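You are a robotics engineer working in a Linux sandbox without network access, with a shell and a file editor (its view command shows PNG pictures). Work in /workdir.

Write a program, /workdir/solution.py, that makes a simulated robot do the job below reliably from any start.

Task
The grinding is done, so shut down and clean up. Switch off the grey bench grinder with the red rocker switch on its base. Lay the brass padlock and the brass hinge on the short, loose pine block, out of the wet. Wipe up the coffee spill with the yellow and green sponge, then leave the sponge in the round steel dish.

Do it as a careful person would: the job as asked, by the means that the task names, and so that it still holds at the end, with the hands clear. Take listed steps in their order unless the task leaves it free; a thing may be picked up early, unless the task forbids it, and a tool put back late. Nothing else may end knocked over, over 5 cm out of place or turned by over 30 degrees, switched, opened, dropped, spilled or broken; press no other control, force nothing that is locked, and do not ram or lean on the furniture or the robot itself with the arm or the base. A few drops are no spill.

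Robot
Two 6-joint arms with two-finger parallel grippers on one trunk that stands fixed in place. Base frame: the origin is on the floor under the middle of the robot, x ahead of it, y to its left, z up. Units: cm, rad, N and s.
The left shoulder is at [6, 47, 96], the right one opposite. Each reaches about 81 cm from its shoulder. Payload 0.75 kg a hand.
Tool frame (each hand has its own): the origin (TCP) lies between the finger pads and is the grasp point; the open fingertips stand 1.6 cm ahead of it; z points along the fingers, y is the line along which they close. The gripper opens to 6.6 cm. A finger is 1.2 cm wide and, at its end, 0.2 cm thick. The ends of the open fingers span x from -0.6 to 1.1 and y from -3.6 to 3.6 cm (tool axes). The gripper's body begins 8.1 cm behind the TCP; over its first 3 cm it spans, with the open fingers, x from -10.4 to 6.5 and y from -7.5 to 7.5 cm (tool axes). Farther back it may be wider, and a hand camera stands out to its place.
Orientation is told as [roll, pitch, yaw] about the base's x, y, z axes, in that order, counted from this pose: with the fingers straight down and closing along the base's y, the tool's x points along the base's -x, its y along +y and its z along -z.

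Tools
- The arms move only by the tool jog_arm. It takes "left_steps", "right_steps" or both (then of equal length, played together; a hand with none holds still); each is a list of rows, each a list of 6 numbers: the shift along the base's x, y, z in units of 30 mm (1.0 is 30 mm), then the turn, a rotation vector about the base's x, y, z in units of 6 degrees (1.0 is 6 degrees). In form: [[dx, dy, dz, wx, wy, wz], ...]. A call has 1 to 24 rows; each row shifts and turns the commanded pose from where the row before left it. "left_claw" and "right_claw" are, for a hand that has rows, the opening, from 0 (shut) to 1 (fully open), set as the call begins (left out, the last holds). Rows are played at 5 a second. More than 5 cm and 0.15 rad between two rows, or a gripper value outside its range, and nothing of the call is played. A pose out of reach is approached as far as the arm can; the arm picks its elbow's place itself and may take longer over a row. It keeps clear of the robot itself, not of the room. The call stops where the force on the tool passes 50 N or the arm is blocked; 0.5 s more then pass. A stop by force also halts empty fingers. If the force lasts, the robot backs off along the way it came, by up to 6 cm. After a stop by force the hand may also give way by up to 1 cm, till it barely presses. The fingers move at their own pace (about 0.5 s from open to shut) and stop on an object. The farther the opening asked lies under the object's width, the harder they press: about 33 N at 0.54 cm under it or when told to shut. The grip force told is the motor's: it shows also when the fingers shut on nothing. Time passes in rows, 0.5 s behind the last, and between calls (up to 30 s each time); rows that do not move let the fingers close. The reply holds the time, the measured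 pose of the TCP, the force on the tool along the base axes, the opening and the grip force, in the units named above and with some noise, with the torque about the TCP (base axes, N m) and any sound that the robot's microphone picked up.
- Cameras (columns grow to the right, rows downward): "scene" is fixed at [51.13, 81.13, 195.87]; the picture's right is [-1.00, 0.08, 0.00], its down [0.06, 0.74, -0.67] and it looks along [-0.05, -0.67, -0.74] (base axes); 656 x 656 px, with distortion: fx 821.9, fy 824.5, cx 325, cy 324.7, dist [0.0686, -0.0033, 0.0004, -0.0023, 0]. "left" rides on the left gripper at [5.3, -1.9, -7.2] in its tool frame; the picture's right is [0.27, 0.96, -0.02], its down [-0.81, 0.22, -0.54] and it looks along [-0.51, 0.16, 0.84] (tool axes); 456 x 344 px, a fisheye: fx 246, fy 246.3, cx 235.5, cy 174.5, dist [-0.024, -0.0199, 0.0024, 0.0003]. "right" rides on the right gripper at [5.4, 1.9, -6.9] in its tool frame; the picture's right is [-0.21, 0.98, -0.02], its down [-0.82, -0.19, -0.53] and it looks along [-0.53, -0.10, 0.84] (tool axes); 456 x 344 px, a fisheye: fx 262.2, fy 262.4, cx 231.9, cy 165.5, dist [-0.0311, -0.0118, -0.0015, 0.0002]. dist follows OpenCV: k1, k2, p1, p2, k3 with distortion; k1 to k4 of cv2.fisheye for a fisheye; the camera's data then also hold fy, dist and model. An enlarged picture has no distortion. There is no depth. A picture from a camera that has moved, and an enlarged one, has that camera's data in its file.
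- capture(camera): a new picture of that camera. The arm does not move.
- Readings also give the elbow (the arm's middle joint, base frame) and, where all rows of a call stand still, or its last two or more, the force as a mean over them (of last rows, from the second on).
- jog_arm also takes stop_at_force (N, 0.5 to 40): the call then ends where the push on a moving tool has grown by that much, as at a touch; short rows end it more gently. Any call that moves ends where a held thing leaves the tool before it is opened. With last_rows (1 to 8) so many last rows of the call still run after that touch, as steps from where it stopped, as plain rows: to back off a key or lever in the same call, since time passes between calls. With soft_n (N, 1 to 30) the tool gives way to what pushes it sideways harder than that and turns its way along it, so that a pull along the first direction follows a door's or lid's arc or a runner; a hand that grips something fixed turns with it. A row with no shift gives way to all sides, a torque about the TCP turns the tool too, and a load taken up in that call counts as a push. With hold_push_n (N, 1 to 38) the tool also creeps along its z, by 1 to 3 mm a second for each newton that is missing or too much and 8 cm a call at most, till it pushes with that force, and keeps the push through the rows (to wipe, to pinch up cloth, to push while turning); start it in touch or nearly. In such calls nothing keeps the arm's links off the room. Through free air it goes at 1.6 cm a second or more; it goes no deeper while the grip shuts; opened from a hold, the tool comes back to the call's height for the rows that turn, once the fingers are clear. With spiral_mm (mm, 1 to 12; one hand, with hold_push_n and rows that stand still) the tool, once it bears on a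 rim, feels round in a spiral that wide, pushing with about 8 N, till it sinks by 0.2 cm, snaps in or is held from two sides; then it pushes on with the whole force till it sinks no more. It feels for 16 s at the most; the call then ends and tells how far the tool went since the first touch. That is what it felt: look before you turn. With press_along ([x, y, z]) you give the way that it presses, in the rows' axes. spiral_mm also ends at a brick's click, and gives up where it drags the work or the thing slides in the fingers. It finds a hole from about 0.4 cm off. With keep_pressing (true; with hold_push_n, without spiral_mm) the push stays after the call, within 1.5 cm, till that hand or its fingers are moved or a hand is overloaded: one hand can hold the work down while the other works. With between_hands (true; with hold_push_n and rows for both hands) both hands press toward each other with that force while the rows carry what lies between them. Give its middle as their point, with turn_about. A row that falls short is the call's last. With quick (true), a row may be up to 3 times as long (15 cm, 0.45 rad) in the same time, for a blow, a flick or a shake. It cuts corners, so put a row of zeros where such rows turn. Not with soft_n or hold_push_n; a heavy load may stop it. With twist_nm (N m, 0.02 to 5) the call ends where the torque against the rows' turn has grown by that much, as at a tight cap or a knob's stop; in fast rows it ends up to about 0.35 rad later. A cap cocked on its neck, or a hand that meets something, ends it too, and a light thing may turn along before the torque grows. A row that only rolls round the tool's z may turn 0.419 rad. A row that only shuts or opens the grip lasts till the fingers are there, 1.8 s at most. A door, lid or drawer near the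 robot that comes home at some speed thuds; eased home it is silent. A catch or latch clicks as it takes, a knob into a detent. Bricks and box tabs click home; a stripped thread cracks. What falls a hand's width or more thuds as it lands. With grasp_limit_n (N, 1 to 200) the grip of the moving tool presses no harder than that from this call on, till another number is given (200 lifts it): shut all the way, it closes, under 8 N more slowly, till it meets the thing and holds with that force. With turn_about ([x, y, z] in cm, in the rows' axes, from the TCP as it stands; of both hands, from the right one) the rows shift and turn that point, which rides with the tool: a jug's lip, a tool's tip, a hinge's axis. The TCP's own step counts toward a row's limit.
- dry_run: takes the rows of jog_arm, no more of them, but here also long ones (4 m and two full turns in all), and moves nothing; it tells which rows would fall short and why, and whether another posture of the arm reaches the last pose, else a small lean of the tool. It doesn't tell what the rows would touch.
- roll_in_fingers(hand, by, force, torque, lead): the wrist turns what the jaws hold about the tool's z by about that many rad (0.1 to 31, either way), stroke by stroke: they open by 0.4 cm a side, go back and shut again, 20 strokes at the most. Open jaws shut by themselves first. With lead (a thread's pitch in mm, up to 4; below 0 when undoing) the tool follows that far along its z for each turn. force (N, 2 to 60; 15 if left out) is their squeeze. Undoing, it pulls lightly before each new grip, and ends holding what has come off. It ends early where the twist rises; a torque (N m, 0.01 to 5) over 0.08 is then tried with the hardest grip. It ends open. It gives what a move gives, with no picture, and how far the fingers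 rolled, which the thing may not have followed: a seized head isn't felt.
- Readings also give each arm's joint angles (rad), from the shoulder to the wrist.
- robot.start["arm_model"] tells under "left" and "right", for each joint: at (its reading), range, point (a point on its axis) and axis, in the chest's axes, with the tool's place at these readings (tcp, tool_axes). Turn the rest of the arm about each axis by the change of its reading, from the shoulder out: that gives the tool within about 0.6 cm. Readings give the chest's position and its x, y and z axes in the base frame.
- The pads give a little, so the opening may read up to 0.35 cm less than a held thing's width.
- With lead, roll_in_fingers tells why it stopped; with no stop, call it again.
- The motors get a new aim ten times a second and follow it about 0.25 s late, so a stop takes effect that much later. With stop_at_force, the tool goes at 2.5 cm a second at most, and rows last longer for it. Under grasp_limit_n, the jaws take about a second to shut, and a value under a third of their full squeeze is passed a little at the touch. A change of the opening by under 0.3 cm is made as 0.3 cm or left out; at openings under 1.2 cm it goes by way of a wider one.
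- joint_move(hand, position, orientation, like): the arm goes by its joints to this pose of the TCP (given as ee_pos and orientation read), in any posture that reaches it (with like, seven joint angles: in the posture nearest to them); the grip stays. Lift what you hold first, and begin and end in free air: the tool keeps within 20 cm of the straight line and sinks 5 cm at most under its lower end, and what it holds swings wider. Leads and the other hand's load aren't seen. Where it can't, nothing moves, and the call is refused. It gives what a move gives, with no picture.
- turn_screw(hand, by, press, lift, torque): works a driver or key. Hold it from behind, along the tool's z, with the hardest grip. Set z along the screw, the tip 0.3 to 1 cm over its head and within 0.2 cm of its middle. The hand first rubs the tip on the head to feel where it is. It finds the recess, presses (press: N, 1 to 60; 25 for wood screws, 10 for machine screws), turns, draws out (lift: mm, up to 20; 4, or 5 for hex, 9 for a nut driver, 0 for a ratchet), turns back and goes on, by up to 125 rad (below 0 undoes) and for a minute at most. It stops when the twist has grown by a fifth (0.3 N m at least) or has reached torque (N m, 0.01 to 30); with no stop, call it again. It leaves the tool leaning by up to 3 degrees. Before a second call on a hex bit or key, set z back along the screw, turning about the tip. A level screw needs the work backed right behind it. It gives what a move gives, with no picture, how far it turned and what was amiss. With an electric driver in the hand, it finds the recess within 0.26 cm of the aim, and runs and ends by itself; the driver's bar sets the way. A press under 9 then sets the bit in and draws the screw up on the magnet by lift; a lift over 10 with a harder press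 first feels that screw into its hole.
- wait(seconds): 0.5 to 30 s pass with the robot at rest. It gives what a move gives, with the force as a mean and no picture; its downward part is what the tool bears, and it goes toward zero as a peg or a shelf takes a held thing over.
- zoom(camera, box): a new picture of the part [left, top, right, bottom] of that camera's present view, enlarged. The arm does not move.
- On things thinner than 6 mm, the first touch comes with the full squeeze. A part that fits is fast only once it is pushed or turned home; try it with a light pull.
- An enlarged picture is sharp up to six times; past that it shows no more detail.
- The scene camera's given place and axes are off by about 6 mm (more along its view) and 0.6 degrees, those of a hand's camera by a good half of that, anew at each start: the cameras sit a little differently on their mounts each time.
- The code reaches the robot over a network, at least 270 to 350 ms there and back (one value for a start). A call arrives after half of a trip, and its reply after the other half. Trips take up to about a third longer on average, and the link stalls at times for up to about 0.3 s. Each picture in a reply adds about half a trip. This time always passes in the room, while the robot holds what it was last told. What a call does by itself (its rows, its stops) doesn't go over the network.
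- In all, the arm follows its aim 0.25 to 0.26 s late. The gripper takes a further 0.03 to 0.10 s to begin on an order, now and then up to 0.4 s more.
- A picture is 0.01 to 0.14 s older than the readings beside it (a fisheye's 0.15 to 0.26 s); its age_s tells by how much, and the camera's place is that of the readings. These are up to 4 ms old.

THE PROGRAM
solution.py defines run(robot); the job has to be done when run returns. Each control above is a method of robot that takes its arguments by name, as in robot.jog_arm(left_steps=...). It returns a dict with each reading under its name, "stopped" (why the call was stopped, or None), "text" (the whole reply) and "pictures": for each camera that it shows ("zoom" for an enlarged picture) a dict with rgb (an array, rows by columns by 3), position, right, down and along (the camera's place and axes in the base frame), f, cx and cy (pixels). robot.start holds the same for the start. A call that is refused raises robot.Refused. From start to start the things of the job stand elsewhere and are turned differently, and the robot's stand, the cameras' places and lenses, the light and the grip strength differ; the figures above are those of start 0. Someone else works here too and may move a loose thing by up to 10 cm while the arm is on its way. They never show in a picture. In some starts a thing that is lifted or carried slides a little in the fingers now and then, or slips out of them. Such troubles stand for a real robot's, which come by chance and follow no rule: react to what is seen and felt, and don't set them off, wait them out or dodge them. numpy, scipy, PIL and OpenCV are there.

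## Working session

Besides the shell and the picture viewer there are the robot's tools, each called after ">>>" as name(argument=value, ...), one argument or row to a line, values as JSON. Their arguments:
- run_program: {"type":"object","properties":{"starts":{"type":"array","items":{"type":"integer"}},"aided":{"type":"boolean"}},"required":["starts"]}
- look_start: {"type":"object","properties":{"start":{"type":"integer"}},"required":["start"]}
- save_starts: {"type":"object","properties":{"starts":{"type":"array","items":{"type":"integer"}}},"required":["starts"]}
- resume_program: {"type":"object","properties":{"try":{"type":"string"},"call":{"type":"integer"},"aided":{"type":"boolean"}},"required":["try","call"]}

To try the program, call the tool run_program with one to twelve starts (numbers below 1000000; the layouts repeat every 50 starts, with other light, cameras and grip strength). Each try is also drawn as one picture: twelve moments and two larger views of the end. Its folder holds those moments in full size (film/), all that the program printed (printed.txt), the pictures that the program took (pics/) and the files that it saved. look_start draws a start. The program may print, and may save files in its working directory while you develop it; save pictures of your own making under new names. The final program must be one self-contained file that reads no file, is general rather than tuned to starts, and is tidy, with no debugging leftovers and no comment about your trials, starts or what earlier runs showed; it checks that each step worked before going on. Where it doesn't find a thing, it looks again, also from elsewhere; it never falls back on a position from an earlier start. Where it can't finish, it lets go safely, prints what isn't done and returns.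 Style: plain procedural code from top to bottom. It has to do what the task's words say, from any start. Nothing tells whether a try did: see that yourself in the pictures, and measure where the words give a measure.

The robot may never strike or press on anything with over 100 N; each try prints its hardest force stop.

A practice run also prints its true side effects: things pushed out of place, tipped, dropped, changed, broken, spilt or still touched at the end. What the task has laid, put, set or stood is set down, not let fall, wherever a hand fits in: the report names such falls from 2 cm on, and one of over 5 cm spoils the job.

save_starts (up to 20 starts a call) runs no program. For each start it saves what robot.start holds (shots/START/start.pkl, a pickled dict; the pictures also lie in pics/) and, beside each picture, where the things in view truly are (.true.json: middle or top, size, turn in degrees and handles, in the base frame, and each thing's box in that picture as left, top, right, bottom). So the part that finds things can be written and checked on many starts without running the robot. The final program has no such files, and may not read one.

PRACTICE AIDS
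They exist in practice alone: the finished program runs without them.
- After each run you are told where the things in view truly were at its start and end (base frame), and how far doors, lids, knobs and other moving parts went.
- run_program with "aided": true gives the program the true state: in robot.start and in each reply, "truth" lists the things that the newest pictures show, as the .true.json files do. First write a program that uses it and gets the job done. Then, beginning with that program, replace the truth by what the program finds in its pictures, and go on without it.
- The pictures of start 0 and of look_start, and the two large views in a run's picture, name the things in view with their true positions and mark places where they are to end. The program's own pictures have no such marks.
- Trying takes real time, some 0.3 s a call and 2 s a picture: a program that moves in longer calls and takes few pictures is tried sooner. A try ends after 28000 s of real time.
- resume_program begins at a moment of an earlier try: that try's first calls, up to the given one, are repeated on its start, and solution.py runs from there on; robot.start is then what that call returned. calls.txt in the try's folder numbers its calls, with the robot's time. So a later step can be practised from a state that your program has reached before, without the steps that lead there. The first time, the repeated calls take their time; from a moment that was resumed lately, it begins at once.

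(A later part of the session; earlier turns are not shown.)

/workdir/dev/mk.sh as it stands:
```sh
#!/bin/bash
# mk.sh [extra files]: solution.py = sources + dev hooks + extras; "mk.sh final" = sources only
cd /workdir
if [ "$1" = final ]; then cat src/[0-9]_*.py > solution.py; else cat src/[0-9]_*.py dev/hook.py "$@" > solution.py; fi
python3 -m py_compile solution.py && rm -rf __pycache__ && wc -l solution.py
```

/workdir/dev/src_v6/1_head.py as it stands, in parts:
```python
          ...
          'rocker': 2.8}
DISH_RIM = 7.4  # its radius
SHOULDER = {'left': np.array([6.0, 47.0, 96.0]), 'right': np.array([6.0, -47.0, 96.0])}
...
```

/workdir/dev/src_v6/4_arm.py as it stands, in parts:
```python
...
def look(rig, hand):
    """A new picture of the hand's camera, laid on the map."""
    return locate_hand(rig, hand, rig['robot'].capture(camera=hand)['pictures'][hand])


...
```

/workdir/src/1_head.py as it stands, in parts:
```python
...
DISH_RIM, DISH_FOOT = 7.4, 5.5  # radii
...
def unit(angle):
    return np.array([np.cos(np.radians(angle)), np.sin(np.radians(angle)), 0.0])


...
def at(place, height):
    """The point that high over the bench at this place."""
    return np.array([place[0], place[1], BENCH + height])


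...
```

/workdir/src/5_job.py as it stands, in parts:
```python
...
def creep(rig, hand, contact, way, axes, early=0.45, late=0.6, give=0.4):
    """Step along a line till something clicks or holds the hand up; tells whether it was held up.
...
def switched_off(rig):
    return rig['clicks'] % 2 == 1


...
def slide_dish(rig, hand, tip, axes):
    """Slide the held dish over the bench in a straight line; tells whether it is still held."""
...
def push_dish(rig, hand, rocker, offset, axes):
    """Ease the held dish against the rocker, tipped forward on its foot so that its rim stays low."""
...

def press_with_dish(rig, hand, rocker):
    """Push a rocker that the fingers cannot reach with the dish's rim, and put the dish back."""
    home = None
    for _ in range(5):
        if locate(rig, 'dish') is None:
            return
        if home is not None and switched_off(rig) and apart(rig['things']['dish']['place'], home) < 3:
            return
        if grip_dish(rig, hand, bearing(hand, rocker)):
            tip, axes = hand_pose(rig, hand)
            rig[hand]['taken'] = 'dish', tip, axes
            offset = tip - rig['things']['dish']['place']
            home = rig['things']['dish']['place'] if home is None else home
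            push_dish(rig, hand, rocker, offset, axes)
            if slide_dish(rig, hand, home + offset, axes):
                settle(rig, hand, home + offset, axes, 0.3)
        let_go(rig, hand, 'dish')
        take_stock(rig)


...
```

```bash
cd /workdir && sed -n 320,495p src/5_job.py
```

```text
        along = max(6.5 - front, taken + 1.8 - back)
        place = placed(block, [min(along, 5.3), -(left + right) / 4, 0])
        bulk = front - back + 3 * max(0, along - 5.3) + max(0, (left - right) / 2 - 3.8)
        for more in (-10, -5, 0, 5, 10, 15, 20):
            lean = held['lean'] + more
            cost = (strain(rig, hand, at(place, HEIGHT['block'] + 2), yaw, lean) + 0.15 * abs(more)
                    + bulk - np.cos(np.radians(yaw - bearing(hand, place))))
            options.append((cost, place, yaw, lean))
    return min(options, key=lambda option: option[0])[1:]


def pose_in_dish(rig, hand, held):
    """The place, yaw and lean that lay the sponge in the middle of the dish."""
    middle = rig['things']['dish']['place']
    place, yaw = grip_pose({'place': middle, 'yaw': bearing(hand, middle)}, held['grip'])
    return place, yaw, min(held['lean'] + np.arange(0, 25, 2),
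                           key=lambda lean: strain(rig, hand, at(place, 4), yaw, lean) + 0.15 * lean)


def pattern(pic, name, place, half):
    """The fine detail in a top view round a place, without the dark arms."""
    rgb, shown, _ = top_view(pic, place, half, HEIGHT[name], 4)
    light = tints(rgb, pic['wood'])[0]
    return np.clip(blur(light, 0.7) - blur(light, 2), -0.04, 0.04) * ~grow(~shown | (light < -1.2), 2)


def followed(rig, scene, name):
    """A thing of the map at the place where a later scene picture shows its pattern, or None."""
    thing = rig['charted'].get(name)
    if thing is None:
        return None
    own = ~top_view(without(rig['map'], name, thing), thing['place'], 14, HEIGHT[name], 4)[1]
    model = pattern(rig['map'], name, thing['place'], 14) * own
    scores = cv2.matchTemplate(pattern(scene, name, thing['place'], 25), model, cv2.TM_CCORR)
    _, best, _, peak = cv2.minMaxLoc(scores)
    cv2.circle(scores, peak, 3, -1, -1)
    if best < max(0.2 * (model ** 2).sum(), 1.4 * scores.max()):
        return None
    return dict(thing, place=thing['place'] + np.r_[np.array(peak) / 4 - 11, 0])


def target_stayed(rig, hand, name, held):
    """Whether the block or the dish under the hand still lies where it did; notes it if it moved."""
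    target = TARGET[name]
    known = rig['things'][target]
    close = without(look(rig, hand), name, held_thing(rig, hand, held))
    scene = scene_picture(rig)
    seen = followed(rig, scene, target)
    if seen is None:
        fits = [spot(pic, target, known) for pic in (close, scene)]
        seen = max(fits, key=lambda fit: fit['score'])
        if seen['score'] < SURE[target]:
            return any(fit['score'] > 0.4 and same_place(fit, known) for fit in fits)
    if not same_place(seen, known):
        rig['things'][target] = seen
        rig['bare map'] = without(rig['bare map'], target, seen)
    return same_place(seen, known)


def shift_inward(rig, name, thing):
    """A short way past its tall neighbours that takes a thing away from the bench's front edge."""
    place = thing['place']
    shifts = [step * unit(way) for step in range(1, 8) for way in range(-60, 61, 20)]
    free = [shift for shift in shifts if way_is_free(rig, name, place, place + shift, thing['yaw'])]
    return max([np.zeros(3)] + free,
               key=lambda shift: min(place[0] + shift[0], INSIDE) - 0.2 * np.linalg.norm(shift))


def carry(rig, hand, name, held, place, axes):
    """Lift a held thing and take it toward a place, over the bench; tells whether it is still held."""
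    height = held['height'] + LIFT[name]
    poses = [([max(place[0], INSIDE), place[1]], axes)]
    tip, present = hand_pose(rig, hand)
    if tip[2] < BENCH + height - 1:
        poses.insert(0, (tip + shift_inward(rig, name, held_thing(rig, hand, held)), present))
    for goal, turned in poses:
        if holds(rig, hand):
            move(rig, hand, drawn_in(rig, hand, at(goal, height), turned, FULL_STRETCH), turned, step=2.3)
    return holds(rig, hand)


def put(rig, hand, name, held):
    """Carry a held thing to the block or the dish and set it down, or back if that is not found."""
    target = TARGET[name]
    for _ in range(4):
        known = rig['things'][target]
        if target == 'block':
            (place, yaw, lean), floor = pose_on_block(rig, hand, name, held), HEIGHT['block']
        else:
            (place, yaw, lean), floor = pose_in_dish(rig, hand, held), 0.3
        axes = tool_axes(yaw, lean)
        # Over the goal the camera sees little of the bench, so the turned hand is located before it.
        if carry(rig, hand, name, held, place + 11 * unit(heading(held['home'][0] - place)), axes):
            look(rig, hand)
            settle(rig, hand, at(place, held['height'] + HEIGHT[target] + 2.2), axes, 0.5, step=2.5)
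        if not holds(rig, hand):
            return
        stayed = target_stayed(rig, hand, name, held)
        if rig['things'][target] is not known:
            continue
        # A place that the arm hides is trusted once a clear view has shown the thing there again.
        if stayed or any(same_place(known, hidden) for hidden in rig['hidden'][name]):
            rig['laid'][name] = place - known['place']
            if set_down(rig, hand, name, at(place, held['height'] + floor), axes) or not holds(rig, hand):
                return let_go(rig, hand, name)
            del rig['laid'][name]
        rig['hidden'][name].append(known)
        if not carry(rig, hand, name, held, *held['home']):
            return
        rig['things'][target] = spot(scene_picture(rig), target, known)
        if rig['things'][target]['score'] < SURE[target]:
            break
    set_down(rig, hand, name, *held['home'])
    let_go(rig, hand, name)


def set_down(rig, hand, name, tip, axes):
    """Lower a held thing to where it should rest; tells whether something bears it there."""
    settle(rig, hand, at(tip, hand_pose(rig, hand)[0][2] - BENCH), axes, 0.3, step=2.5)
    move(rig, hand, tip + 1.8 * UP, axes, step=1.2)
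    soft = name == 'sponge'
    return creep(rig, hand, tip, -UP, axes, late=0.1 if soft else 1.2) or soft


def sponge_clings(rig, hand):
    """Whether the sponge follows the fingers as they close a little and open again."""
    pictures = []
    for claw in (0.55, 1):
        set_claw(rig, hand, claw)
        pictures.append(look(rig, hand))
    return green_change(*pictures) > 0.06


def let_go(rig, hand, name):
    """Open the fingers just clear of a thing that rests, and lift them off it."""
    tip, axes = hand_pose(rig, hand)
    if name == 'sponge':
        set_claw(rig, hand, 1)
        for attempt in range(13):
            if attempt and attempt % 2 == 0:  # a dip frees a fingertip that has hooked its edge
                move(rig, hand, at(tip, 3.1 - 0.1 * attempt), axes, step=1)
            move(rig, hand, at(tip, 5.2), axes, step=4.2)
            if not sponge_clings(rig, hand):
                break
    else:
        set_claw(rig, hand, min(1, (finger_gap(rig, hand) + 1.8) / 6.6))
        move(rig, hand, tip + 3.5 * UP, axes, step=1)
    rise(rig, hand)


# ---------------------------------------------------------------- the grinder

def switched_off(rig):
    return rig['clicks'] % 2 == 1


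def sight_rocker(rig, hand, hint):
    """The rocker's middle as a hand's camera sees it, looking along the back of the bench."""
    for aside in (0, -12, 12, -24, 24):
        way = bearing(hand, hint + [0, aside, 0])
        distance = min(apart(hint, SHOULDER[hand]) - 17, 60)
        move(rig, hand, at(SHOULDER[hand] + distance * unit(way), TRAVEL), tool_axes(way, 25), claw=1)
        rocker = find_rocker(look(rig, hand), hint + [0, aside, 0], 16)
        if rocker is not None:
            way = bearing(hand, rocker)
            settle(rig, hand, at(rocker - 12 * unit(way), 7.5), tool_axes(way, 40), 0.6)
            closer = find_rocker(look(rig, hand), rocker, 6)
            return rocker if closer is None else closer
    return None


def finger_lean(rig, hand, face):
    """The lean at which the fingers reach the rocker with the hand clear of things, or None."""
    way = bearing(hand, face)
    for lean in range(44, 65, 2):
        axes = tool_axes(way, lean)
```

```bash
cd /workdir && cat src/1_head.py src/2_see.py
```

```text
"""Switch off the grinder, lay the brass parts on the block, wipe the spill, stow the sponge.

The scene camera gives a map of the bench. Each picture of a hand's camera is laid on the wood
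grain of that map, which tells where the hand really is; all goals are given in the map's frame.
Lengths are in cm and angles in degrees.
"""
from contextlib import suppress

import cv2
import numpy as np
from scipy.optimize import least_squares
from scipy.spatial.transform import Rotation

BENCH = 86.0  # the height that the map gives to the bench top; the hands measure their own to it
MAP_MIDDLE, MAP_HALF = (55.0, 20.0), (42.0, 86.0)
HEIGHT = {'block': 4.4, 'plank': 4.4, 'sponge': 3.2, 'dish': 4.4, 'hinge': 0.2, 'padlock': 1.5,
          'rocker': 2.8}
DISH_RIM, DISH_FOOT = 7.4, 5.5  # radii
SHOULDER = {'left': np.array([6.0, 47.0, 96.0]), 'right': np.array([6.0, -47.0, 96.0])}
DOWN = np.diag([-1.0, 1.0, -1.0])
UP = np.array([0.0, 0.0, 1.0])


# ---------------------------------------------------------------- geometry

def unit(angle):
    return np.array([np.cos(np.radians(angle)), np.sin(np.radians(angle)), 0.0])


def heading(vector):
    return np.degrees(np.arctan2(vector[1], vector[0]))


def wrap(angle, period=360):
    return (angle + period / 2) % period - period / 2


def ramp(value, low, high):
    return np.clip((value - low) / (high - low), 0, 1)


def apart(a, b):
    return float(np.hypot(a[0] - b[0], a[1] - b[1]))


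def at(place, height):
    """The point that high over the bench at this place."""
    return np.array([place[0], place[1], BENCH + height])


def within(thing, place):
    """A place along and across a thing, from its middle."""
    offset = (np.asarray(place) - thing['place'])[..., :2]
    return offset @ np.array([unit(thing['yaw'])[:2], unit(thing['yaw'] + 90)[:2]]).T


def placed(thing, points):
    """Where points that are given about a thing lie on the map."""
    return Rotation.from_euler('z', thing['yaw'], degrees=True).apply(points) + thing['place']


def facing(thing, way):
    """A thing that is alike at both ends, its yaw counted toward the end that points this way."""
    return dict(thing, yaw=way + wrap(thing['yaw'] - way, 180))


def in_reach(places):
    return np.min([np.linalg.norm(places - shoulder, axis=-1) for shoulder in SHOULDER.values()], 0) < 84


def camera_axes(pic):
    return np.array([pic['right'], pic['down'], pic['along']], float)


def project(pic, points):
    """The pixels at which a picture shows these points."""
    seen = (np.asarray(points, float) - pic['position']) @ camera_axes(pic).T
    x, y, z = seen[..., 0], seen[..., 1], seen[..., 2]
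    if pic.get('model') == 'fisheye':
        k = pic['dist']
        radius = np.maximum(np.hypot(x, y), 1e-9)
        t = np.arctan2(radius, z)
        scale = t * np.polyval([k[3], k[2], k[1], k[0], 1], np.minimum(t * t, 2)) / radius
    else:
        scale = 1 / np.maximum(z, 1e-3)
    return np.stack([pic['cx'] + pic['f'] * x * scale,
                     pic['cy'] + pic.get('fy', pic['f']) * y * scale], -1)


def top_view(pic, middle, half, height, res):
    """A picture spread on a level plane: its colours, where it reaches, each pixel's place."""
    spans = [np.arange(-round(h * res), round(h * res) + 1) / res for h in np.broadcast_to(half, 2)]
    x, y = np.meshgrid(middle[0] + spans[0], middle[1] + spans[1])
    places = np.dstack([x, y, np.full_like(x, BENCH + height)])
    pixels = project(pic, places).astype(np.float32)
    rgb = cv2.remap(pic['rgb'], pixels, None, cv2.INTER_LINEAR)
    shown = cv2.remap(pic['usable'], pixels, None, cv2.INTER_NEAREST) > 0
    return rgb, shown, places


def blur(image, sigma):
    return cv2.GaussianBlur(image.astype(np.float32), (0, 0), sigma)


def grow(mask, pixels):
    size = 2 * int(pixels) + 1
    disc = cv2.getStructuringElement(cv2.MORPH_ELLIPSE, (size, size))
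    return cv2.dilate(mask.astype(np.uint8), disc) > 0


# ---------------------------------------------------------------- finding things in pictures

# The least score at which a fit is believed wherever it lies.
SURE = {'block': 0.85, 'plank': 0.8, 'sponge': 0.95, 'dish': 0.88, 'hinge': 0.8, 'padlock': 0.72}


def tints(rgb, wood):
    """Lightness, redness and yellowness, each as a logarithm against the bench's own colour."""
    log = np.log(rgb.astype(np.float32) + 6) - np.log(np.float32(wood) + 6)
    return log.mean(-1), log[..., 0] - log[..., 1], log[..., 1] - log[..., 2]


def bare_wood(rgb, wood):
    light, red, yellow = (blur(t, 1.5) for t in tints(rgb, wood))
    return (light > -1.0) & (abs(red) < 0.09) & (abs(yellow) < 0.11) & (red + yellow > -0.15)


def likeness(name, light, red, yellow):
    """How well each pixel's colour suits the thing, from 0 to 1."""
    if name == 'sponge':
        return ramp(-red, 0.3, 0.55)
    if name == 'dish':
        return ramp(-red - yellow, 0.1, 0.22)
    if name in ('block', 'plank'):
        return ramp(yellow, 0.02, 0.12) * ramp(red, -0.2, -0.1) - ramp(-yellow, 0.08, 0.16)
    glare = ramp(light, 0.35, 0.5)
    return np.maximum(ramp(yellow, 0.1, 0.35) * ramp(red, -0.25, -0.15) * ramp(red, 0.45, 0.3), glare)


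def features(pic, name, middle, half, res):
    """Edge directions and colour likeness in a top view at the height of the thing's top."""
    rgb, shown, places = top_view(pic, middle, half, HEIGHT[name], res)
    light, red, yellow = tints(rgb, pic['wood'])
    light, red, yellow = blur(light, res / 14), blur(red, res / 9), blur(yellow, res / 9)
    layers = np.dstack([light, 2 * red, 2 * yellow]) * (res / 8)
    gx, gy = cv2.Sobel(layers, -1, 1, 0), cv2.Sobel(layers, -1, 0, 1)
    xx, yy, xy = (gx * gx).sum(-1), (gy * gy).sum(-1), (gx * gy).sum(-1)
    strength = np.sqrt(xx + yy) + 1e-6
    weight = ~grow(~shown, res / 4) / (strength * (strength + 0.8))
    colour = (likeness(name, light, red, yellow) - 0.4) * shown
    return np.dstack([(xx - yy) * weight, 2 * xy * weight, colour]).astype(np.float32), places


def oblong(length, width, z, corner=0.0):
    angles = np.radians([a + b for a in (0, 90, 180, 270) for b in (0, 45, 90)])
    signs = np.repeat([[1, 1], [-1, 1], [-1, -1], [1, -1]], 3, axis=0)
    points = signs * (np.array([length, width]) / 2 - corner)
    points = points + corner * np.c_[np.cos(angles), np.sin(angles)]
    return np.c_[points, np.full(12, z)][list(range(12)) + [0]]


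def arc(radius, z, first=0, last=360, x=0.0):
    return np.array([radius * unit(a) + [x, 0, z] for a in np.arange(first, last + 1, 10)])


def shape(name):
    """The top and foot outlines of a thing's coloured body and its other edges.

    The origin lies under the place to grip it; the fingers close along y.
    """
    if name == 'block':
        return oblong(15, 9, 4.4), oblong(15, 9, 0), []
    if name == 'plank':
        return oblong(28, 6.6, 4.4), oblong(28, 6.6, 0), []
    if name == 'sponge':
        return oblong(9.35, 6.25, 3.2, 0.8), oblong(9.35, 6.25, 2.5, 0.8), []
    if name == 'dish':
        return arc(DISH_RIM, 4.4), arc(DISH_RIM, 4.3), []
    if name == 'hinge':
        knuckle = [np.array([[-3.8, y, 0.35], [3.8, y, 0.35]]) for y in (-0.35, 0.35)]
        return oblong(7.6, 6.3, 0.2), oblong(7.6, 6.3, 0), knuckle
    shackle = [np.r_[[[1.8, -r, 0.75]], arc(r, 0.75, -90, 90, 3.0), [[1.8, r, 0.75]]]
               for r in (0.85, 1.45)]
    return oblong(3.6, 4, 1.5, 0.2), oblong(3.6, 4, 0, 0.2), shackle


def outline(name, thing):
    top, _, others = shape(name)
    return placed(thing, np.concatenate([top] + others))


def outside(name, thing, places):
    """How far places lie beyond the outline of a thing's body."""
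    if name == 'dish':
        return np.linalg.norm(within(thing, places), axis=-1) - DISH_RIM
    return (abs(within(thing, places)) - shape(name)[0][:, :2].max(0)).max(-1)


def template(name, place, yaw, size, eye, res):
    """What features() gives for the thing at that place, as seen from the eye."""
    turn = Rotation.from_euler('z', yaw, degrees=True).as_matrix()
    eye = np.asarray(eye) - at(place, 0)

    def flat(points):
        rays = points * [size, size, 1] @ turn.T - eye
        return (eye + rays * (HEIGHT[name] - eye[2]) / rays[:, 2:])[:, :2] * res

    top, foot, others = shape(name)
    hull = cv2.convexHull(flat(np.r_[top, foot]).astype(np.float32))[:, 0]
    lines = [flat(top), np.r_[hull, hull[:1]]] + [flat(line) for line in others]
    half = int(max(abs(line).max() for line in lines) + res + 2)
    image = np.zeros((2 * half + 1, 2 * half + 1, 3), np.float32)
    count = 0
    for line in lines:
        length = np.r_[0, np.cumsum(np.linalg.norm(np.diff(line, axis=0), axis=1))]
        points = np.c_[tuple(np.interp(np.arange(0, length[-1], 0.5), length, c) for c in line.T)]
        along = np.gradient(points, axis=0)
        angle = 2 * np.arctan2(along[:, 0], -along[:, 1])
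        columns, rows = np.rint(points + half).astype(int).T
        np.add.at(image, (rows, columns, 0), np.cos(angle))
        np.add.at(image, (rows, columns, 1), np.sin(angle))
        count += len(points)
    image = blur(image * (1.5 / count), 0.8)
    inside = np.zeros(image.shape[:2], np.uint8)
    cv2.fillConvexPoly(inside, np.rint((hull + half) * 16).astype(np.int32), 1, shift=4)
    around = grow(inside, res) & (inside == 0)
    image[..., 2] = 0.5 * (inside / inside.sum() - around / around.sum())
    return image


def match(pic, name, middle, reach, yaws, sizes, res, count=1):
    """The best fits of a thing's shape within reach of a place, the best one first."""
    models = [(yaw, size, template(name, middle, yaw, size, pic['position'], res))
              for yaw in yaws for size in sizes]
    margin = max(len(model[2]) for model in models) // 2
    fine = 2 if res < 8 else 1
    half = (np.rint(np.asarray(reach) * res) + margin) / res
    image, places = features(pic, name, middle, half, res * fine)
    if fine > 1:
        image, places = np.ascontiguousarray(blur(image, 1)[::2, ::2]), places[::2, ::2]
    scores = []
    for _, _, model in models:
        cut = margin - len(model) // 2
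        part = image[cut:image.shape[0] - cut, cut:image.shape[1] - cut]
        scores.append(cv2.matchTemplate(part, model, cv2.TM_CCORR))
    places = places[margin:-margin, margin:-margin]
    best, which = np.where(in_reach(places), np.max(scores, 0), np.float32(-1)), np.argmax(scores, 0)
    fits = []
    for _ in range(count):
        row, column = np.unravel_index(best.argmax(), best.shape)
        yaw, size, _ = models[which[row, column]]
        fits.append({'place': at(places[row, column], 0), 'yaw': yaw,
                     'size': size, 'score': float(best[row, column])})
        cv2.circle(best, (int(column), int(row)), 8, -1, -1)
    return fits


def all_yaws(name, step):
    return np.arange(0, {'dish': 1, 'padlock': 360}.get(name, 180), step)


def paint_mark(pic, block):
    """How clearly a block's top shows a blue-green mark in its middle and bare pine round it."""
    rgb, shown, places = top_view(pic, block['place'], 9, HEIGHT['block'], 4)
    light, red, _ = (blur(t, 1.5) for t in tints(rgb, pic['wood']))
    top, middle = ((abs(within(block, places)) < half).all(-1) for half in ((6.5, 3.5), (2, 2)))
    greener = (np.median(red[top]) - red) * (abs(light - np.median(light[top])) < 0.3) * shown
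    return ramp(greener[middle].max() - np.percentile(greener[top & ~middle], 85), 0.06, 0.11)


def refine(pic, name, thing):
    """A closer fit of a thing that is roughly known."""
    res = 16 if name in ('hinge', 'padlock', 'sponge') else 8
    for reach, turn, growth in ((1.2, 4, 0.04), (0.4, 1.3, 0.02)):
        yaws = [0] if name == 'dish' else thing['yaw'] + turn * np.arange(-2, 3)
        sizes = thing['size'] + growth * np.arange(-1, 2)
        thing = match(pic, name, thing['place'], reach, yaws, sizes, res)[0]
    if name == 'block':
        thing['score'] += 0.2 * paint_mark(pic, thing)
    return thing


def find(pic, name, middle, reach, count=1):
    """The closely fitted candidates for a thing within reach of a place, the best one first."""
    res = 2 if name in ('block', 'plank', 'dish') else 4
    rough = match(pic, name, middle, reach, all_yaws(name, 10), [1.0], res, count)
    return sorted((refine(pic, name, fit) for fit in rough), key=lambda fit: -fit['score'])


def oddness(pic, name, thing):
    """How far a fit is from a yellowish thing that lies free on wood, from 0 to 1."""
    rgb, shown, places = top_view(pic, thing['place'], 12, HEIGHT[name], 6)
    light, red, yellow = (blur(t, 0.7) for t in tints(rgb, pic['wood']))
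    beyond = outside(name, thing, places)
    wood = (light > -1) & (abs(red) < 0.14) & (abs(yellow - 0.12) < 0.24) | ~shown
    return max(ramp(wood[(beyond > 1) & (beyond < 2.5)].mean(), 0.65, 0.35),
               ramp(np.median(red[beyond < -0.3]), 0.06, 0.16))


def search(pic, name, middle=MAP_MIDDLE, reach=MAP_HALF):
    """The believable fits of a thing anywhere in a wide area, the best one first."""
    fits = find(pic, name, middle, reach, 7)
    if name in ('block', 'hinge', 'padlock'):
        fits = [dict(fit, score=fit['score'] - 0.3 * oddness(pic, name, fit)) for fit in fits]
    return sorted((fit for fit in fits if fit['score'] > SURE[name]), key=lambda fit: -fit['score'])


def green_change(first, second):
    """The share of the sponge's green that shows in only one of two pictures from one place."""
    both = ~grow((first['usable'] & second['usable']) == 0, 3)
    a, b = (both & (tints(blur(pic['rgb'], 2), first['wood'])[1] < -0.45) for pic in (first, second))
    return (~grow(a == b, 2)).sum() / max((a | b).sum(), 500)


def blobs(mask, res, least, most):
    """The connected parts of a mask with an area between these bounds."""
    count, labels, stats, _ = cv2.connectedComponentsWithStats(mask.astype(np.uint8))
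    return [labels == k for k in range(1, count) if least < stats[k, 4] / res ** 2 < most]


def find_rocker(pic, middle, half):
    """The middle of the small red patch that is set in grey, or None."""
    res = 8
    rgb, shown, places = top_view(pic, middle, half, HEIGHT['rocker'], res)
    _, red, yellow = (blur(t, 0.8) for t in tints(rgb, pic['wood']))
    best, best_score = None, 0.25
    for blob in blobs(shown & (red > 0.28), res, 0.3, 16):
        around = grow(blob, res) & ~grow(blob, res / 2) & shown
        grey = np.mean((red + yellow)[around] < -0.1)
        score = ramp(grey, 0, 0.4) * min(np.percentile((red - yellow)[blob], 80), 1)
        place = places[blob].mean(0)
        if score > best_score and min(apart(place, s) for s in SHOULDER.values()) < 90:
            best, best_score = place, score
    return best


def find_spill(pic, middle=MAP_MIDDLE, half=MAP_HALF):
    """The places that the brown puddle covers, its highlights included, or None."""
    res = 4
    rgb, shown, places = top_view(pic, middle, half, 0, res)
    light, red, yellow = (blur(t, 0.7) for t in tints(rgb, pic['wood']))
    brownness = red + 0.4 * yellow
    brown = (brownness > 0.3) & (red > 0.1) & (light < -0.25)
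    glint = (red + yellow < -0.15) & (light > 0.1) & grow(brown, 4 * res)
    wet = ~grow(~grow((brown | glint) & shown & in_reach(places), 1), 1)
    bare = bare_wood(rgb, pic['wood'])
    best, best_score = None, 0.3
    for blob in blobs(grow(~grow(~wet, 2), 2), res, 12, 200):
        around = grow(blob, 2 * res) & ~grow(blob, res)
        on_wood = np.where(shown, bare, 0.7)[around].mean()
        score = on_wood * ramp(np.percentile(brownness[blob], 85), 0.2, 0.7)
        if score > best_score:
            best, best_score = places[grow(blob, 2) & wet], score
    return best


def still_wet(pic, spill):
    """The places in and round the former spill that are browner than the bench about them."""
    res, half = 4, 14
    rgb, shown, places = top_view(pic, spill.mean(0), half, 0, res)
    former = np.zeros(shown.shape, bool)
    columns, rows = np.clip(np.rint((spill - places[0, 0])[:, :2] * res), 0, 2 * half * res).astype(int).T
    former[rows, columns] = True
    light, red, yellow = (blur(t, 1) for t in tints(rgb, pic['wood']))
    around = shown & grow(former, 4 * res) & ~grow(former, 2 * res)
    light, red, yellow = (t - np.median(t[around]) for t in (light, red, yellow))
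    brown = (red + 0.4 * yellow > 0.14) & (red > 0.05) & (light < -0.08)
    return places[grow(former, 1.5 * res) & shown & brown]
```

```bash
cd /workdir && cat src/3_hand.py; diff dev/src_v6/5_job.py src/5_job.py | head -150; ls
```

```text
# ---------------------------------------------------------------- where the hands really are

TIP = np.array([0.25, 0.0, 1.6])  # the middle of the fingers' ends, in tool axes
FINGER_EDGE = np.array([[-0.6, 0, 0.4], [-0.35, 0, 1.6], [0.85, 0, 1.6], [0.85, 0.15, 1.6],
                        [1.5, 1.4, -1.4]])  # what the camera sees of a finger; y from its pad


def read_pose(reply, hand):
    """The TCP's place and the tool's axes as the motors tell them."""
    axes = Rotation.from_euler('xyz', reply[hand + '_orientation']).as_matrix() @ DOWN
    return np.array(reply[hand + '_ee_pos'], float), axes


def corrected(pose, error):
    """The fingertips' place and the tool's axes on the map, for a pose that the motors tell."""
    place, axes = pose
    return place + axes @ TIP + error[3:], Rotation.from_rotvec(error[:3]).as_matrix() @ axes


def hand_pose(rig, hand):
    return corrected(read_pose(rig['reply'], hand), rig[hand]['error'])


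def posed(pic, tip, axes):
    """A hand's picture, given about its fingertips in tool axes, with the hand at this pose."""
    right, down, along = camera_axes(pic) @ axes.T
    return dict(pic, position=tip + axes @ pic['position'], right=right, down=down, along=along)


def camera_mount(start, hand):
    """The hand camera's given place and axes, about the fingertips and in tool axes."""
    pic = start['pictures'][hand]
    place, axes = read_pose(start, hand)
    right, down, along = camera_axes(pic) @ axes
    return {'position': (pic['position'] - place) @ axes - TIP,
            'right': right, 'down': down, 'along': along}


def camera_seat(pic, lightness, gap):
    """The camera's true place on the hand, from the outline of the dark, open fingers."""
    edge = np.concatenate([np.linspace(a, b, 2 + int(6 * np.linalg.norm(b - a)))[1:]
                           for a, b in zip(FINGER_EDGE, FINGER_EDGE[1:])]) + [0, gap / 2, 0]
    points, outward = [], []
    for side in (1, -1):
        points.append(edge * [1, side, 1] - TIP)
        along = np.gradient(project(pic, points[-1]), axis=0)
        outward.append(side * along[:, ::-1] * [1, -1] / np.linalg.norm(along, axis=1)[:, None])
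    points, outward = np.concatenate(points), np.concatenate(outward)
    shift = np.zeros(3)
    for step, width in ((0.12, 3.0), (0.06, 1.5), (0.02, 1.0)):
        shifts = shift + step * np.mgrid[-8:9, -8:9, -8:9].reshape(3, -1).T
        pixels = project(pic, points + shifts[:, None])
        outer, inner = (cv2.remap(lightness, (pixels + w * outward).astype(np.float32), None,
                                  cv2.INTER_LINEAR) for w in (width, -width))
        shift = shifts[np.argmax(((outer - inner) / (outer + inner + 60)).mean(1))]
    return pic['position'] - shift


def clear_of_fingers(pic, gap):
    """The part of a hand's picture that lies within the lens' circle and beside the fingers."""
    usable = np.zeros(pic['rgb'].shape[:2], np.uint8)
    cv2.circle(usable, (round(pic['cx']), round(pic['cy'])), round(0.52 * usable.shape[1]), 1, -1)
    finger = np.r_[FINGER_EDGE, [[2.1, 2.6, -4.5], [0, 4, -8], [-3, 0, -8], [-1.3, 0, -3]]]
    for side in (1, -1):
        pixels = project(pic, (finger + [0, gap / 2, 0]) * [1, side, 1] - TIP)
        cv2.fillPoly(usable, [np.rint(pixels).astype(np.int32)], 0)
    return cv2.erode(usable, np.ones((5, 5), np.uint8))


def wood_colour(rgb):
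    """The bench's colour, from pixels of which most show the bench."""
    warm = rgb[(rgb[:, 0] > 1.12 * rgb[:, 2]) & (rgb[:, 0] > 60)]
    if len(warm) < 20:
        return None
    return np.median(warm[warm[:, 0] >= np.percentile(warm[:, 0], 30)], 0)


def grain(pic, middle, half, res):
    """The fine pattern of the bare bench in a top view, where it shows, and the pixels' places."""
    rgb, shown, places = top_view(pic, middle, half, 0, res)
    bare = ~grow(~(shown & bare_wood(rgb, pic['wood'])), 2)
    light = np.log(rgb.sum(2, dtype=np.float32) + 12) * bare
    fine, coarse = (blur(light, s) / (blur(bare, s) + 1e-6) for s in (0.9, 5))
    return np.clip((fine - coarse) * bare, -0.08, 0.08), bare, places


def register(chart, pic, pose, guess):
    """The error of a hand's read pose that lays its picture on the map, or None."""
    res, patch = 8, 16
    tip, axes = corrected(pose, guess)
    middle = tip - 4 * axes[:, 0]
    known, known_bare, places = grain(chart, middle, 22, res)
    error = guess
    for reach in (40, 12, 6):
        view = posed(pic, *corrected(pose, error))
        seen, seen_bare, _ = grain(view, middle, 22, res)
        padded = np.pad(known, reach)
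        worth = (cv2.blur(np.float32(seen_bare), (2 * patch,) * 2) > 0.7) & grow(known_bare, reach)
        spots, found = [], []
        for row, column in np.argwhere(worth[patch:-patch:12, patch:-patch:12]) * 12:
            wide = 2 * (patch + reach)
            scores = cv2.matchTemplate(padded[row:row + wide, column:column + wide],
                                       seen[row:row + 2 * patch, column:column + 2 * patch],
                                       cv2.TM_CCOEFF_NORMED)
            _, score, _, peak = cv2.minMaxLoc(scores)
            if score > 0.45:
                spots.append(places[row + patch, column + patch])
                found.append(spots[-1] + [(peak[0] - reach) / res, (peak[1] - reach) / res, 0])
        if len(spots) < 10:
            return None
        pixels = project(view, spots)

        def misfit(assumed):
            misses = project(posed(pic, *corrected(pose, assumed)), found) - pixels
            return np.r_[misses.ravel(), (assumed - guess) * np.repeat([150, 5], 3)]

        for scale in (reach / 3, 1.5):
            error = least_squares(misfit, error, loss='cauchy', f_scale=scale).x
    agreeing = np.linalg.norm(misfit(error)[:-6].reshape(-1, 2), axis=1) < 2.5
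    needed = min(40, 12 + np.linalg.norm((error - guess) * np.repeat([250, 10], 3)))
    sound = agreeing.sum() >= needed and agreeing.mean() > 0.55 and np.linalg.norm(error[:3]) < 0.2
    return error if sound else None


def locate_hand(rig, hand, shot):
    """Lay a hand's picture on the map and keep what it tells of the hand's pose."""
    arm, gap = rig[hand], rig['reply'][hand + '_finger_gap']
    pic = dict(shot, **arm['mount'])
    axes = camera_axes(shot).T @ camera_axes(pic)
    pose = shot['position'] - axes @ (pic['position'] + TIP), axes
    if gap > 6.5:
        arm['open views'].append(shot['rgb'].max(2))
        arm['seat'] = camera_seat(pic, np.mean(arm['open views'], 0, dtype=np.float32), gap)
    pic['position'] = arm['seat']
    pic['usable'] = clear_of_fingers(pic, gap)
    tip, axes = corrected(pose, arm['error'])
    rgb, shown, _ = top_view(posed(pic, tip, axes), tip, 22, 0, 2)
    charted = top_view(rig['map'], tip, 22, 0, 2)[0]
    wood = wood_colour(rgb[shown & bare_wood(charted, rig['map']['wood'])])
    pic['wood'] = arm['wood'] = arm.get('wood', rig['map']['wood']) if wood is None else wood
    error = register(rig['bare map'], pic, pose, arm['error'])
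    if error is not None:
        arm['error'] = error
    return posed(pic, *corrected(pose, arm['error']))


296,297c296,298
< def room_for(rig, name, thing, margins):
<     """Whether a thing, lying so, keeps these distances from the others named."""
---
> def room_for(rig, name, place, yaw, margin):
>     """Whether a thing, lying so, keeps this distance from the things that stand tall."""
>     thing = {'place': place, 'yaw': yaw}
301c302,308
<     return all(outside(other, rig['things'][other], area).min() > margins[other] for other in margins)
---
>     return all(outside(other, known, area).min() > margin
>                for other, known in rig['things'].items() if HEIGHT[other] > 3)
> 
> 
> def way_is_free(rig, name, first, last, yaw):
>     places = np.linspace(first, last, 2 + int(2 * apart(first, last)))[1:]
>     return all(room_for(rig, name, place, yaw, 0.6) for place in places)
374,382c381,385
<     margins = {other: 0.6 for other in rig['things'] if HEIGHT[other] > 3}
<     free = [np.zeros(3)]
<     for way in range(-60, 61, 20):
<         for step in range(1, 8):
<             if not room_for(rig, name, dict(thing, place=thing['place'] + step * unit(way)), margins):
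<                 break
<             free.append(step * unit(way))
<     needed = INSIDE - thing['place'][0]
<     return max(free, key=lambda shift: min(shift[0], needed) - 0.2 * np.linalg.norm(shift))
---
>     place = thing['place']
>     shifts = [step * unit(way) for step in range(1, 8) for way in range(-60, 61, 20)]
>     free = [shift for shift in shifts if way_is_free(rig, name, place, place + shift, thing['yaw'])]
>     return max([np.zeros(3)] + free,
>                key=lambda shift: min(place[0] + shift[0], INSIDE) - 0.2 * np.linalg.norm(shift))
545a549,562
> def push_dish(rig, hand, rocker, offset, axes):
>     """Ease the held dish against the rocker, tipped forward on its foot so that its rim stays low."""
>     forward = unit(0)
>     for aside, tilt in ((0, 4), (0, 0), (0.9, 4), (-0.9, 4)):
>         turn = Rotation.from_euler('y', tilt, degrees=True).as_matrix()
>         foot = at(rocker + [DISH_FOOT - DISH_RIM, aside, 0], -tilt / 30)
>         contact = foot + turn @ (offset - DISH_FOOT * forward)
>         if switched_off(rig) or not slide_dish(rig, hand, contact - 2.5 * forward, turn @ axes):
>             return
>         look(rig, hand)
>         creep(rig, hand, contact, forward, turn @ axes, 0.9, 1.5, 0.9)
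>         slide_dish(rig, hand, contact - 3 * forward, turn @ axes)
> 
> 
549c566
<     for _ in range(4):
---
>     for _ in range(5):
559,563c576
<             contact = at(rocker - DISH_RIM * unit(0), 0) + offset
<             if not switched_off(rig) and slide_dish(rig, hand, contact - 2.5 * unit(0), axes):
<                 look(rig, hand)
<                 creep(rig, hand, contact, unit(0), axes, 0.6, 1.5, 0.9)
<                 slide_dish(rig, hand, contact - 3 * unit(0), axes)
---
>             push_dish(rig, hand, rocker, offset, axes)
637,638c650,654
< def strokes(rig, wet, yaw, margins):
<     """The sponge's way in sideways strokes over the wet places, and how well it covers them."""
---
> def strokes(rig, wet, yaw):
>     """The sponge's way in sideways strokes over the wet places, and how well it covers them.
> 
>     It keeps clear of the block and the dish, but a stroke may end against one where the wet does.
>     """
646,650c662,672
<                 if room_for(rig, 'sponge', dict(frame, place=placed(frame, [lane, s, 0])), margins)]
<         if free:
<             free = max(np.split(free, np.flatnonzero(np.diff(free) > 0.3) + 1), key=len)
<             ends += [placed(frame, [lane, s, 0]) for s in (free.mean(), free[0], free[-1], free.mean())]
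<             across = 3.1 + np.minimum(cells[:, 1] - free[0], free[-1] - cells[:, 1])
---
>                 if room_for(rig, 'sponge', placed(frame, [lane, s, 0]), yaw, 0.8)]
>         if not free:
>             continue
>         free = max(np.split(free, np.flatnonzero(np.diff(free) > 0.3) + 1), key=len)
>         first = np.clip(low[1] + 1.6, free[0] - 1.6, free[0])
>         last = np.clip(high[1] - 1.6, free[-1], free[-1] + 1.6)
>         entry = free.mean() if ends else free[0]
>         stroke = [placed(frame, [lane, s, 0]) for s in (entry, first, last, free.mean())]
>         if not ends or way_is_free(rig, 'sponge', ends[-1], stroke[0], yaw):
>             ends += stroke
>             across = 3.1 + np.minimum(cells[:, 1] - first, last - cells[:, 1])
652c674
<     return ends[1:], ramp(depth, 0, 1.2).mean()
---
>     return ends, ramp(depth, 0, 1.2).mean()
656,658c678
<     """Press the held sponge on the bench and rub it over the wet places, right up to what adjoins."""
<     margins = {name: np.clip(outside(name, thing, wet).min() - 1.5, -0.7, 0.4)
<                for name, thing in rig['things'].items() if name in ('block', 'dish')}
---
>     """Press the held sponge on the bench and rub it over the wet places."""
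662c682
<         ends, cover = strokes(rig, wet, yaw, margins)
---
>         ends, cover = strokes(rig, wet, yaw)
670,672c690,691
<     roomy = dict.fromkeys(margins, 1.5)
<     landing = next((place for place in landings
<                     if room_for(rig, 'sponge', {'place': place, 'yaw': yaw}, roomy)), ends[0])
---
>     landing = next((place for place in landings if room_for(rig, 'sponge', place, yaw, 1.5)
>                     and way_is_free(rig, 'sponge', place, ends[0], yaw)), ends[0])
dev
pics
runs
shots
solution.py
src
start0
```

```bash
cd /workdir && ls runs | tail -25; cat dev/t54.py; python3 dev/t54.py 042 043 044 045 2>&1 | tail -40
```

```text
043_start133
043_start135
043_start139
043_start163
043_start168
043_start178
043_start34
044_start203
044_start205
044_start207
044_start208
044_start209
044_start210
044_start211
044_start212
044_start214
044_start216
044_start217
044_start220
045_start100
045_start102
045_start178
045_start208
045_start210
045_start216
import glob,re,sys,numpy as np
# dish pushes: end offset, grip height, push height, force rise, gap
o=[]
for R in sorted(sum([glob.glob('/workdir/runs/%s_start*'%a) for a in sys.argv[1:]],[])):
    L=open(R+'/log.txt').read().split('\n'); C=[]
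    for l in L:
        g=re.match(r'\s+(\w+)\[\d+\] t\d+ \w \[([^\]]*)\] r\S+ ylS \[([^\]]*)\] W\S+ F \[([^\]]*)\] gap (\S+)',l)
        if g:
            v=[np.array(g[k].split(),float) for k in(2,3,4)]+[float(g[5])]
            if g[1]=='grip_dish': G=v
            if g[1]=='creep': C.append(v)
        if l.startswith('> creep ended'):
            if C and C[-1][3]>.1:
                e=float(l.split('[')[1].split()[0])
                o.append((max(C[0][2][0]-c[2][0] for c in C),'%s end %.1f click%s gripz %.2f dz %.2f dF %.0f Fz %.0f gap %.2f>%.2f'%(R[14:],e,l[-1],G[0][2],C[-1][0][2]-G[0][2],max(C[0][2][0]-c[2][0] for c in C),C[1][2][2],G[3],C[-1][3])))
            C=[]
            if l.endswith('1'): break
o.sort(reverse=True)
for x in o[:9]+o[9::4]: print(x[1])
print(len(o),[int(x[0]) for x in o])
042_start102 end -0.2 click1 gripz 2.27 dz -0.05 dF 25 Fz 4 gap 0.27>0.29
045_start216 end 0.4 click1 gripz 2.17 dz 0.50 dF 18 Fz -2 gap 0.25>0.27
043_start178 end -0.3 click1 gripz 2.17 dz -0.13 dF 18 Fz 4 gap 0.43>0.43
045_start100 end 0.9 click1 gripz 2.45 dz 0.49 dF 17 Fz -4 gap 0.45>0.67
044_start216 end 0.6 click1 gripz 2.21 dz -0.06 dF 17 Fz 4 gap 0.25>0.25
044_start210 end -0.1 click1 gripz 2.12 dz -0.07 dF 16 Fz -1 gap 0.22>0.23
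044_start208 end 1.5 click1 gripz 2.25 dz 0.18 dF 16 Fz 7 gap 0.36>0.60
042_start125 end -0.2 click1 gripz 2.34 dz -0.05 dF 16 Fz 2 gap 0.25>0.27
045_start210 end -0.2 click1 gripz 2.15 dz 0.23 dF 14 Fz -2 gap 0.22>0.27
045_start208 end 1.7 click1 gripz 2.21 dz 0.65 dF 14 Fz -1 gap 0.27>0.57
043_start135 end -0.1 click1 gripz 2.40 dz -0.06 dF 12 Fz 3 gap 0.20>0.23
043_start139 end 0.4 click1 gripz 2.22 dz -0.02 dF 9 Fz 6 gap 0.35>0.35
042_start128 end -0.2 click1 gripz 2.19 dz -0.01 dF 6 Fz 5 gap 0.36>0.36
042_start84 end -0.3 click1 gripz 2.17 dz 0.02 dF 2 Fz 2 gap 0.43>0.42
27 [25, 18, 18, 17, 17, 16, 16, 16, 14, 14, 14, 14, 12, 12, 11, 10, 9, 9, 8, 6, 6, 6, 5, 4, 4, 2, 2]
```

```bash
cd /workdir && cat dev/ed.py && python3 - <<'E'
exec(open('dev/ed.py').read())
import re
s=open(J).read()
a=s.index('def push_dish'); b=s.index('def press_with_dish')
s=s[:a]+'''def push_dish(rig, hand, rocker, offset, axes):
    """Ease the rim of the held dish against the rocker till that clicks."""
    forward = unit(0)
    for aside in (0, 0.9, -0.9):
        contact = at(rocker + [-DISH_RIM, aside, 0], 0) + offset
        if switched_off(rig) or not slide_dish(rig, hand, contact - 2.5 * forward, axes):
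            return
        look(rig, hand)
        creep(rig, hand, contact, forward, axes, 0.6, 1.9, 0.9)
        slide_dish(rig, hand, contact - 3 * forward, axes)


'''+s[b:]
open(J,'w').write(s)
s=open(G).read()
s=s.replace("DISH_RIM, DISH_FOOT = 7.4, 5.5  # radii","DISH_RIM = 7.4  # its radius")
open(G,'w').write(s)
E
grep -n "DISH_FOOT\|DISH_RIM =" src/*.py; dev/mk.sh
```

```text
def sub(path,a,b,n=1):
    s=open(path).read(); assert s.count(a)>=1,(path,a); assert n==0 or s.count(a)==n,(a,s.count(a)); open(path,'w').write(s.replace(a,b))
def span(path,a,b,new):
    s=open(path).read(); i=s.index(a); j=s.index(b,i) if b else len(s); open(path,'w').write(s[:i]+new+s[j:])
G,S,H,A,J=['/workdir/src/'+f for f in('1_head.py','2_see.py','3_hand.py','4_arm.py','5_job.py')]
src/1_head.py:18:DISH_RIM = 7.4  # its radius
1633 solution.py
```

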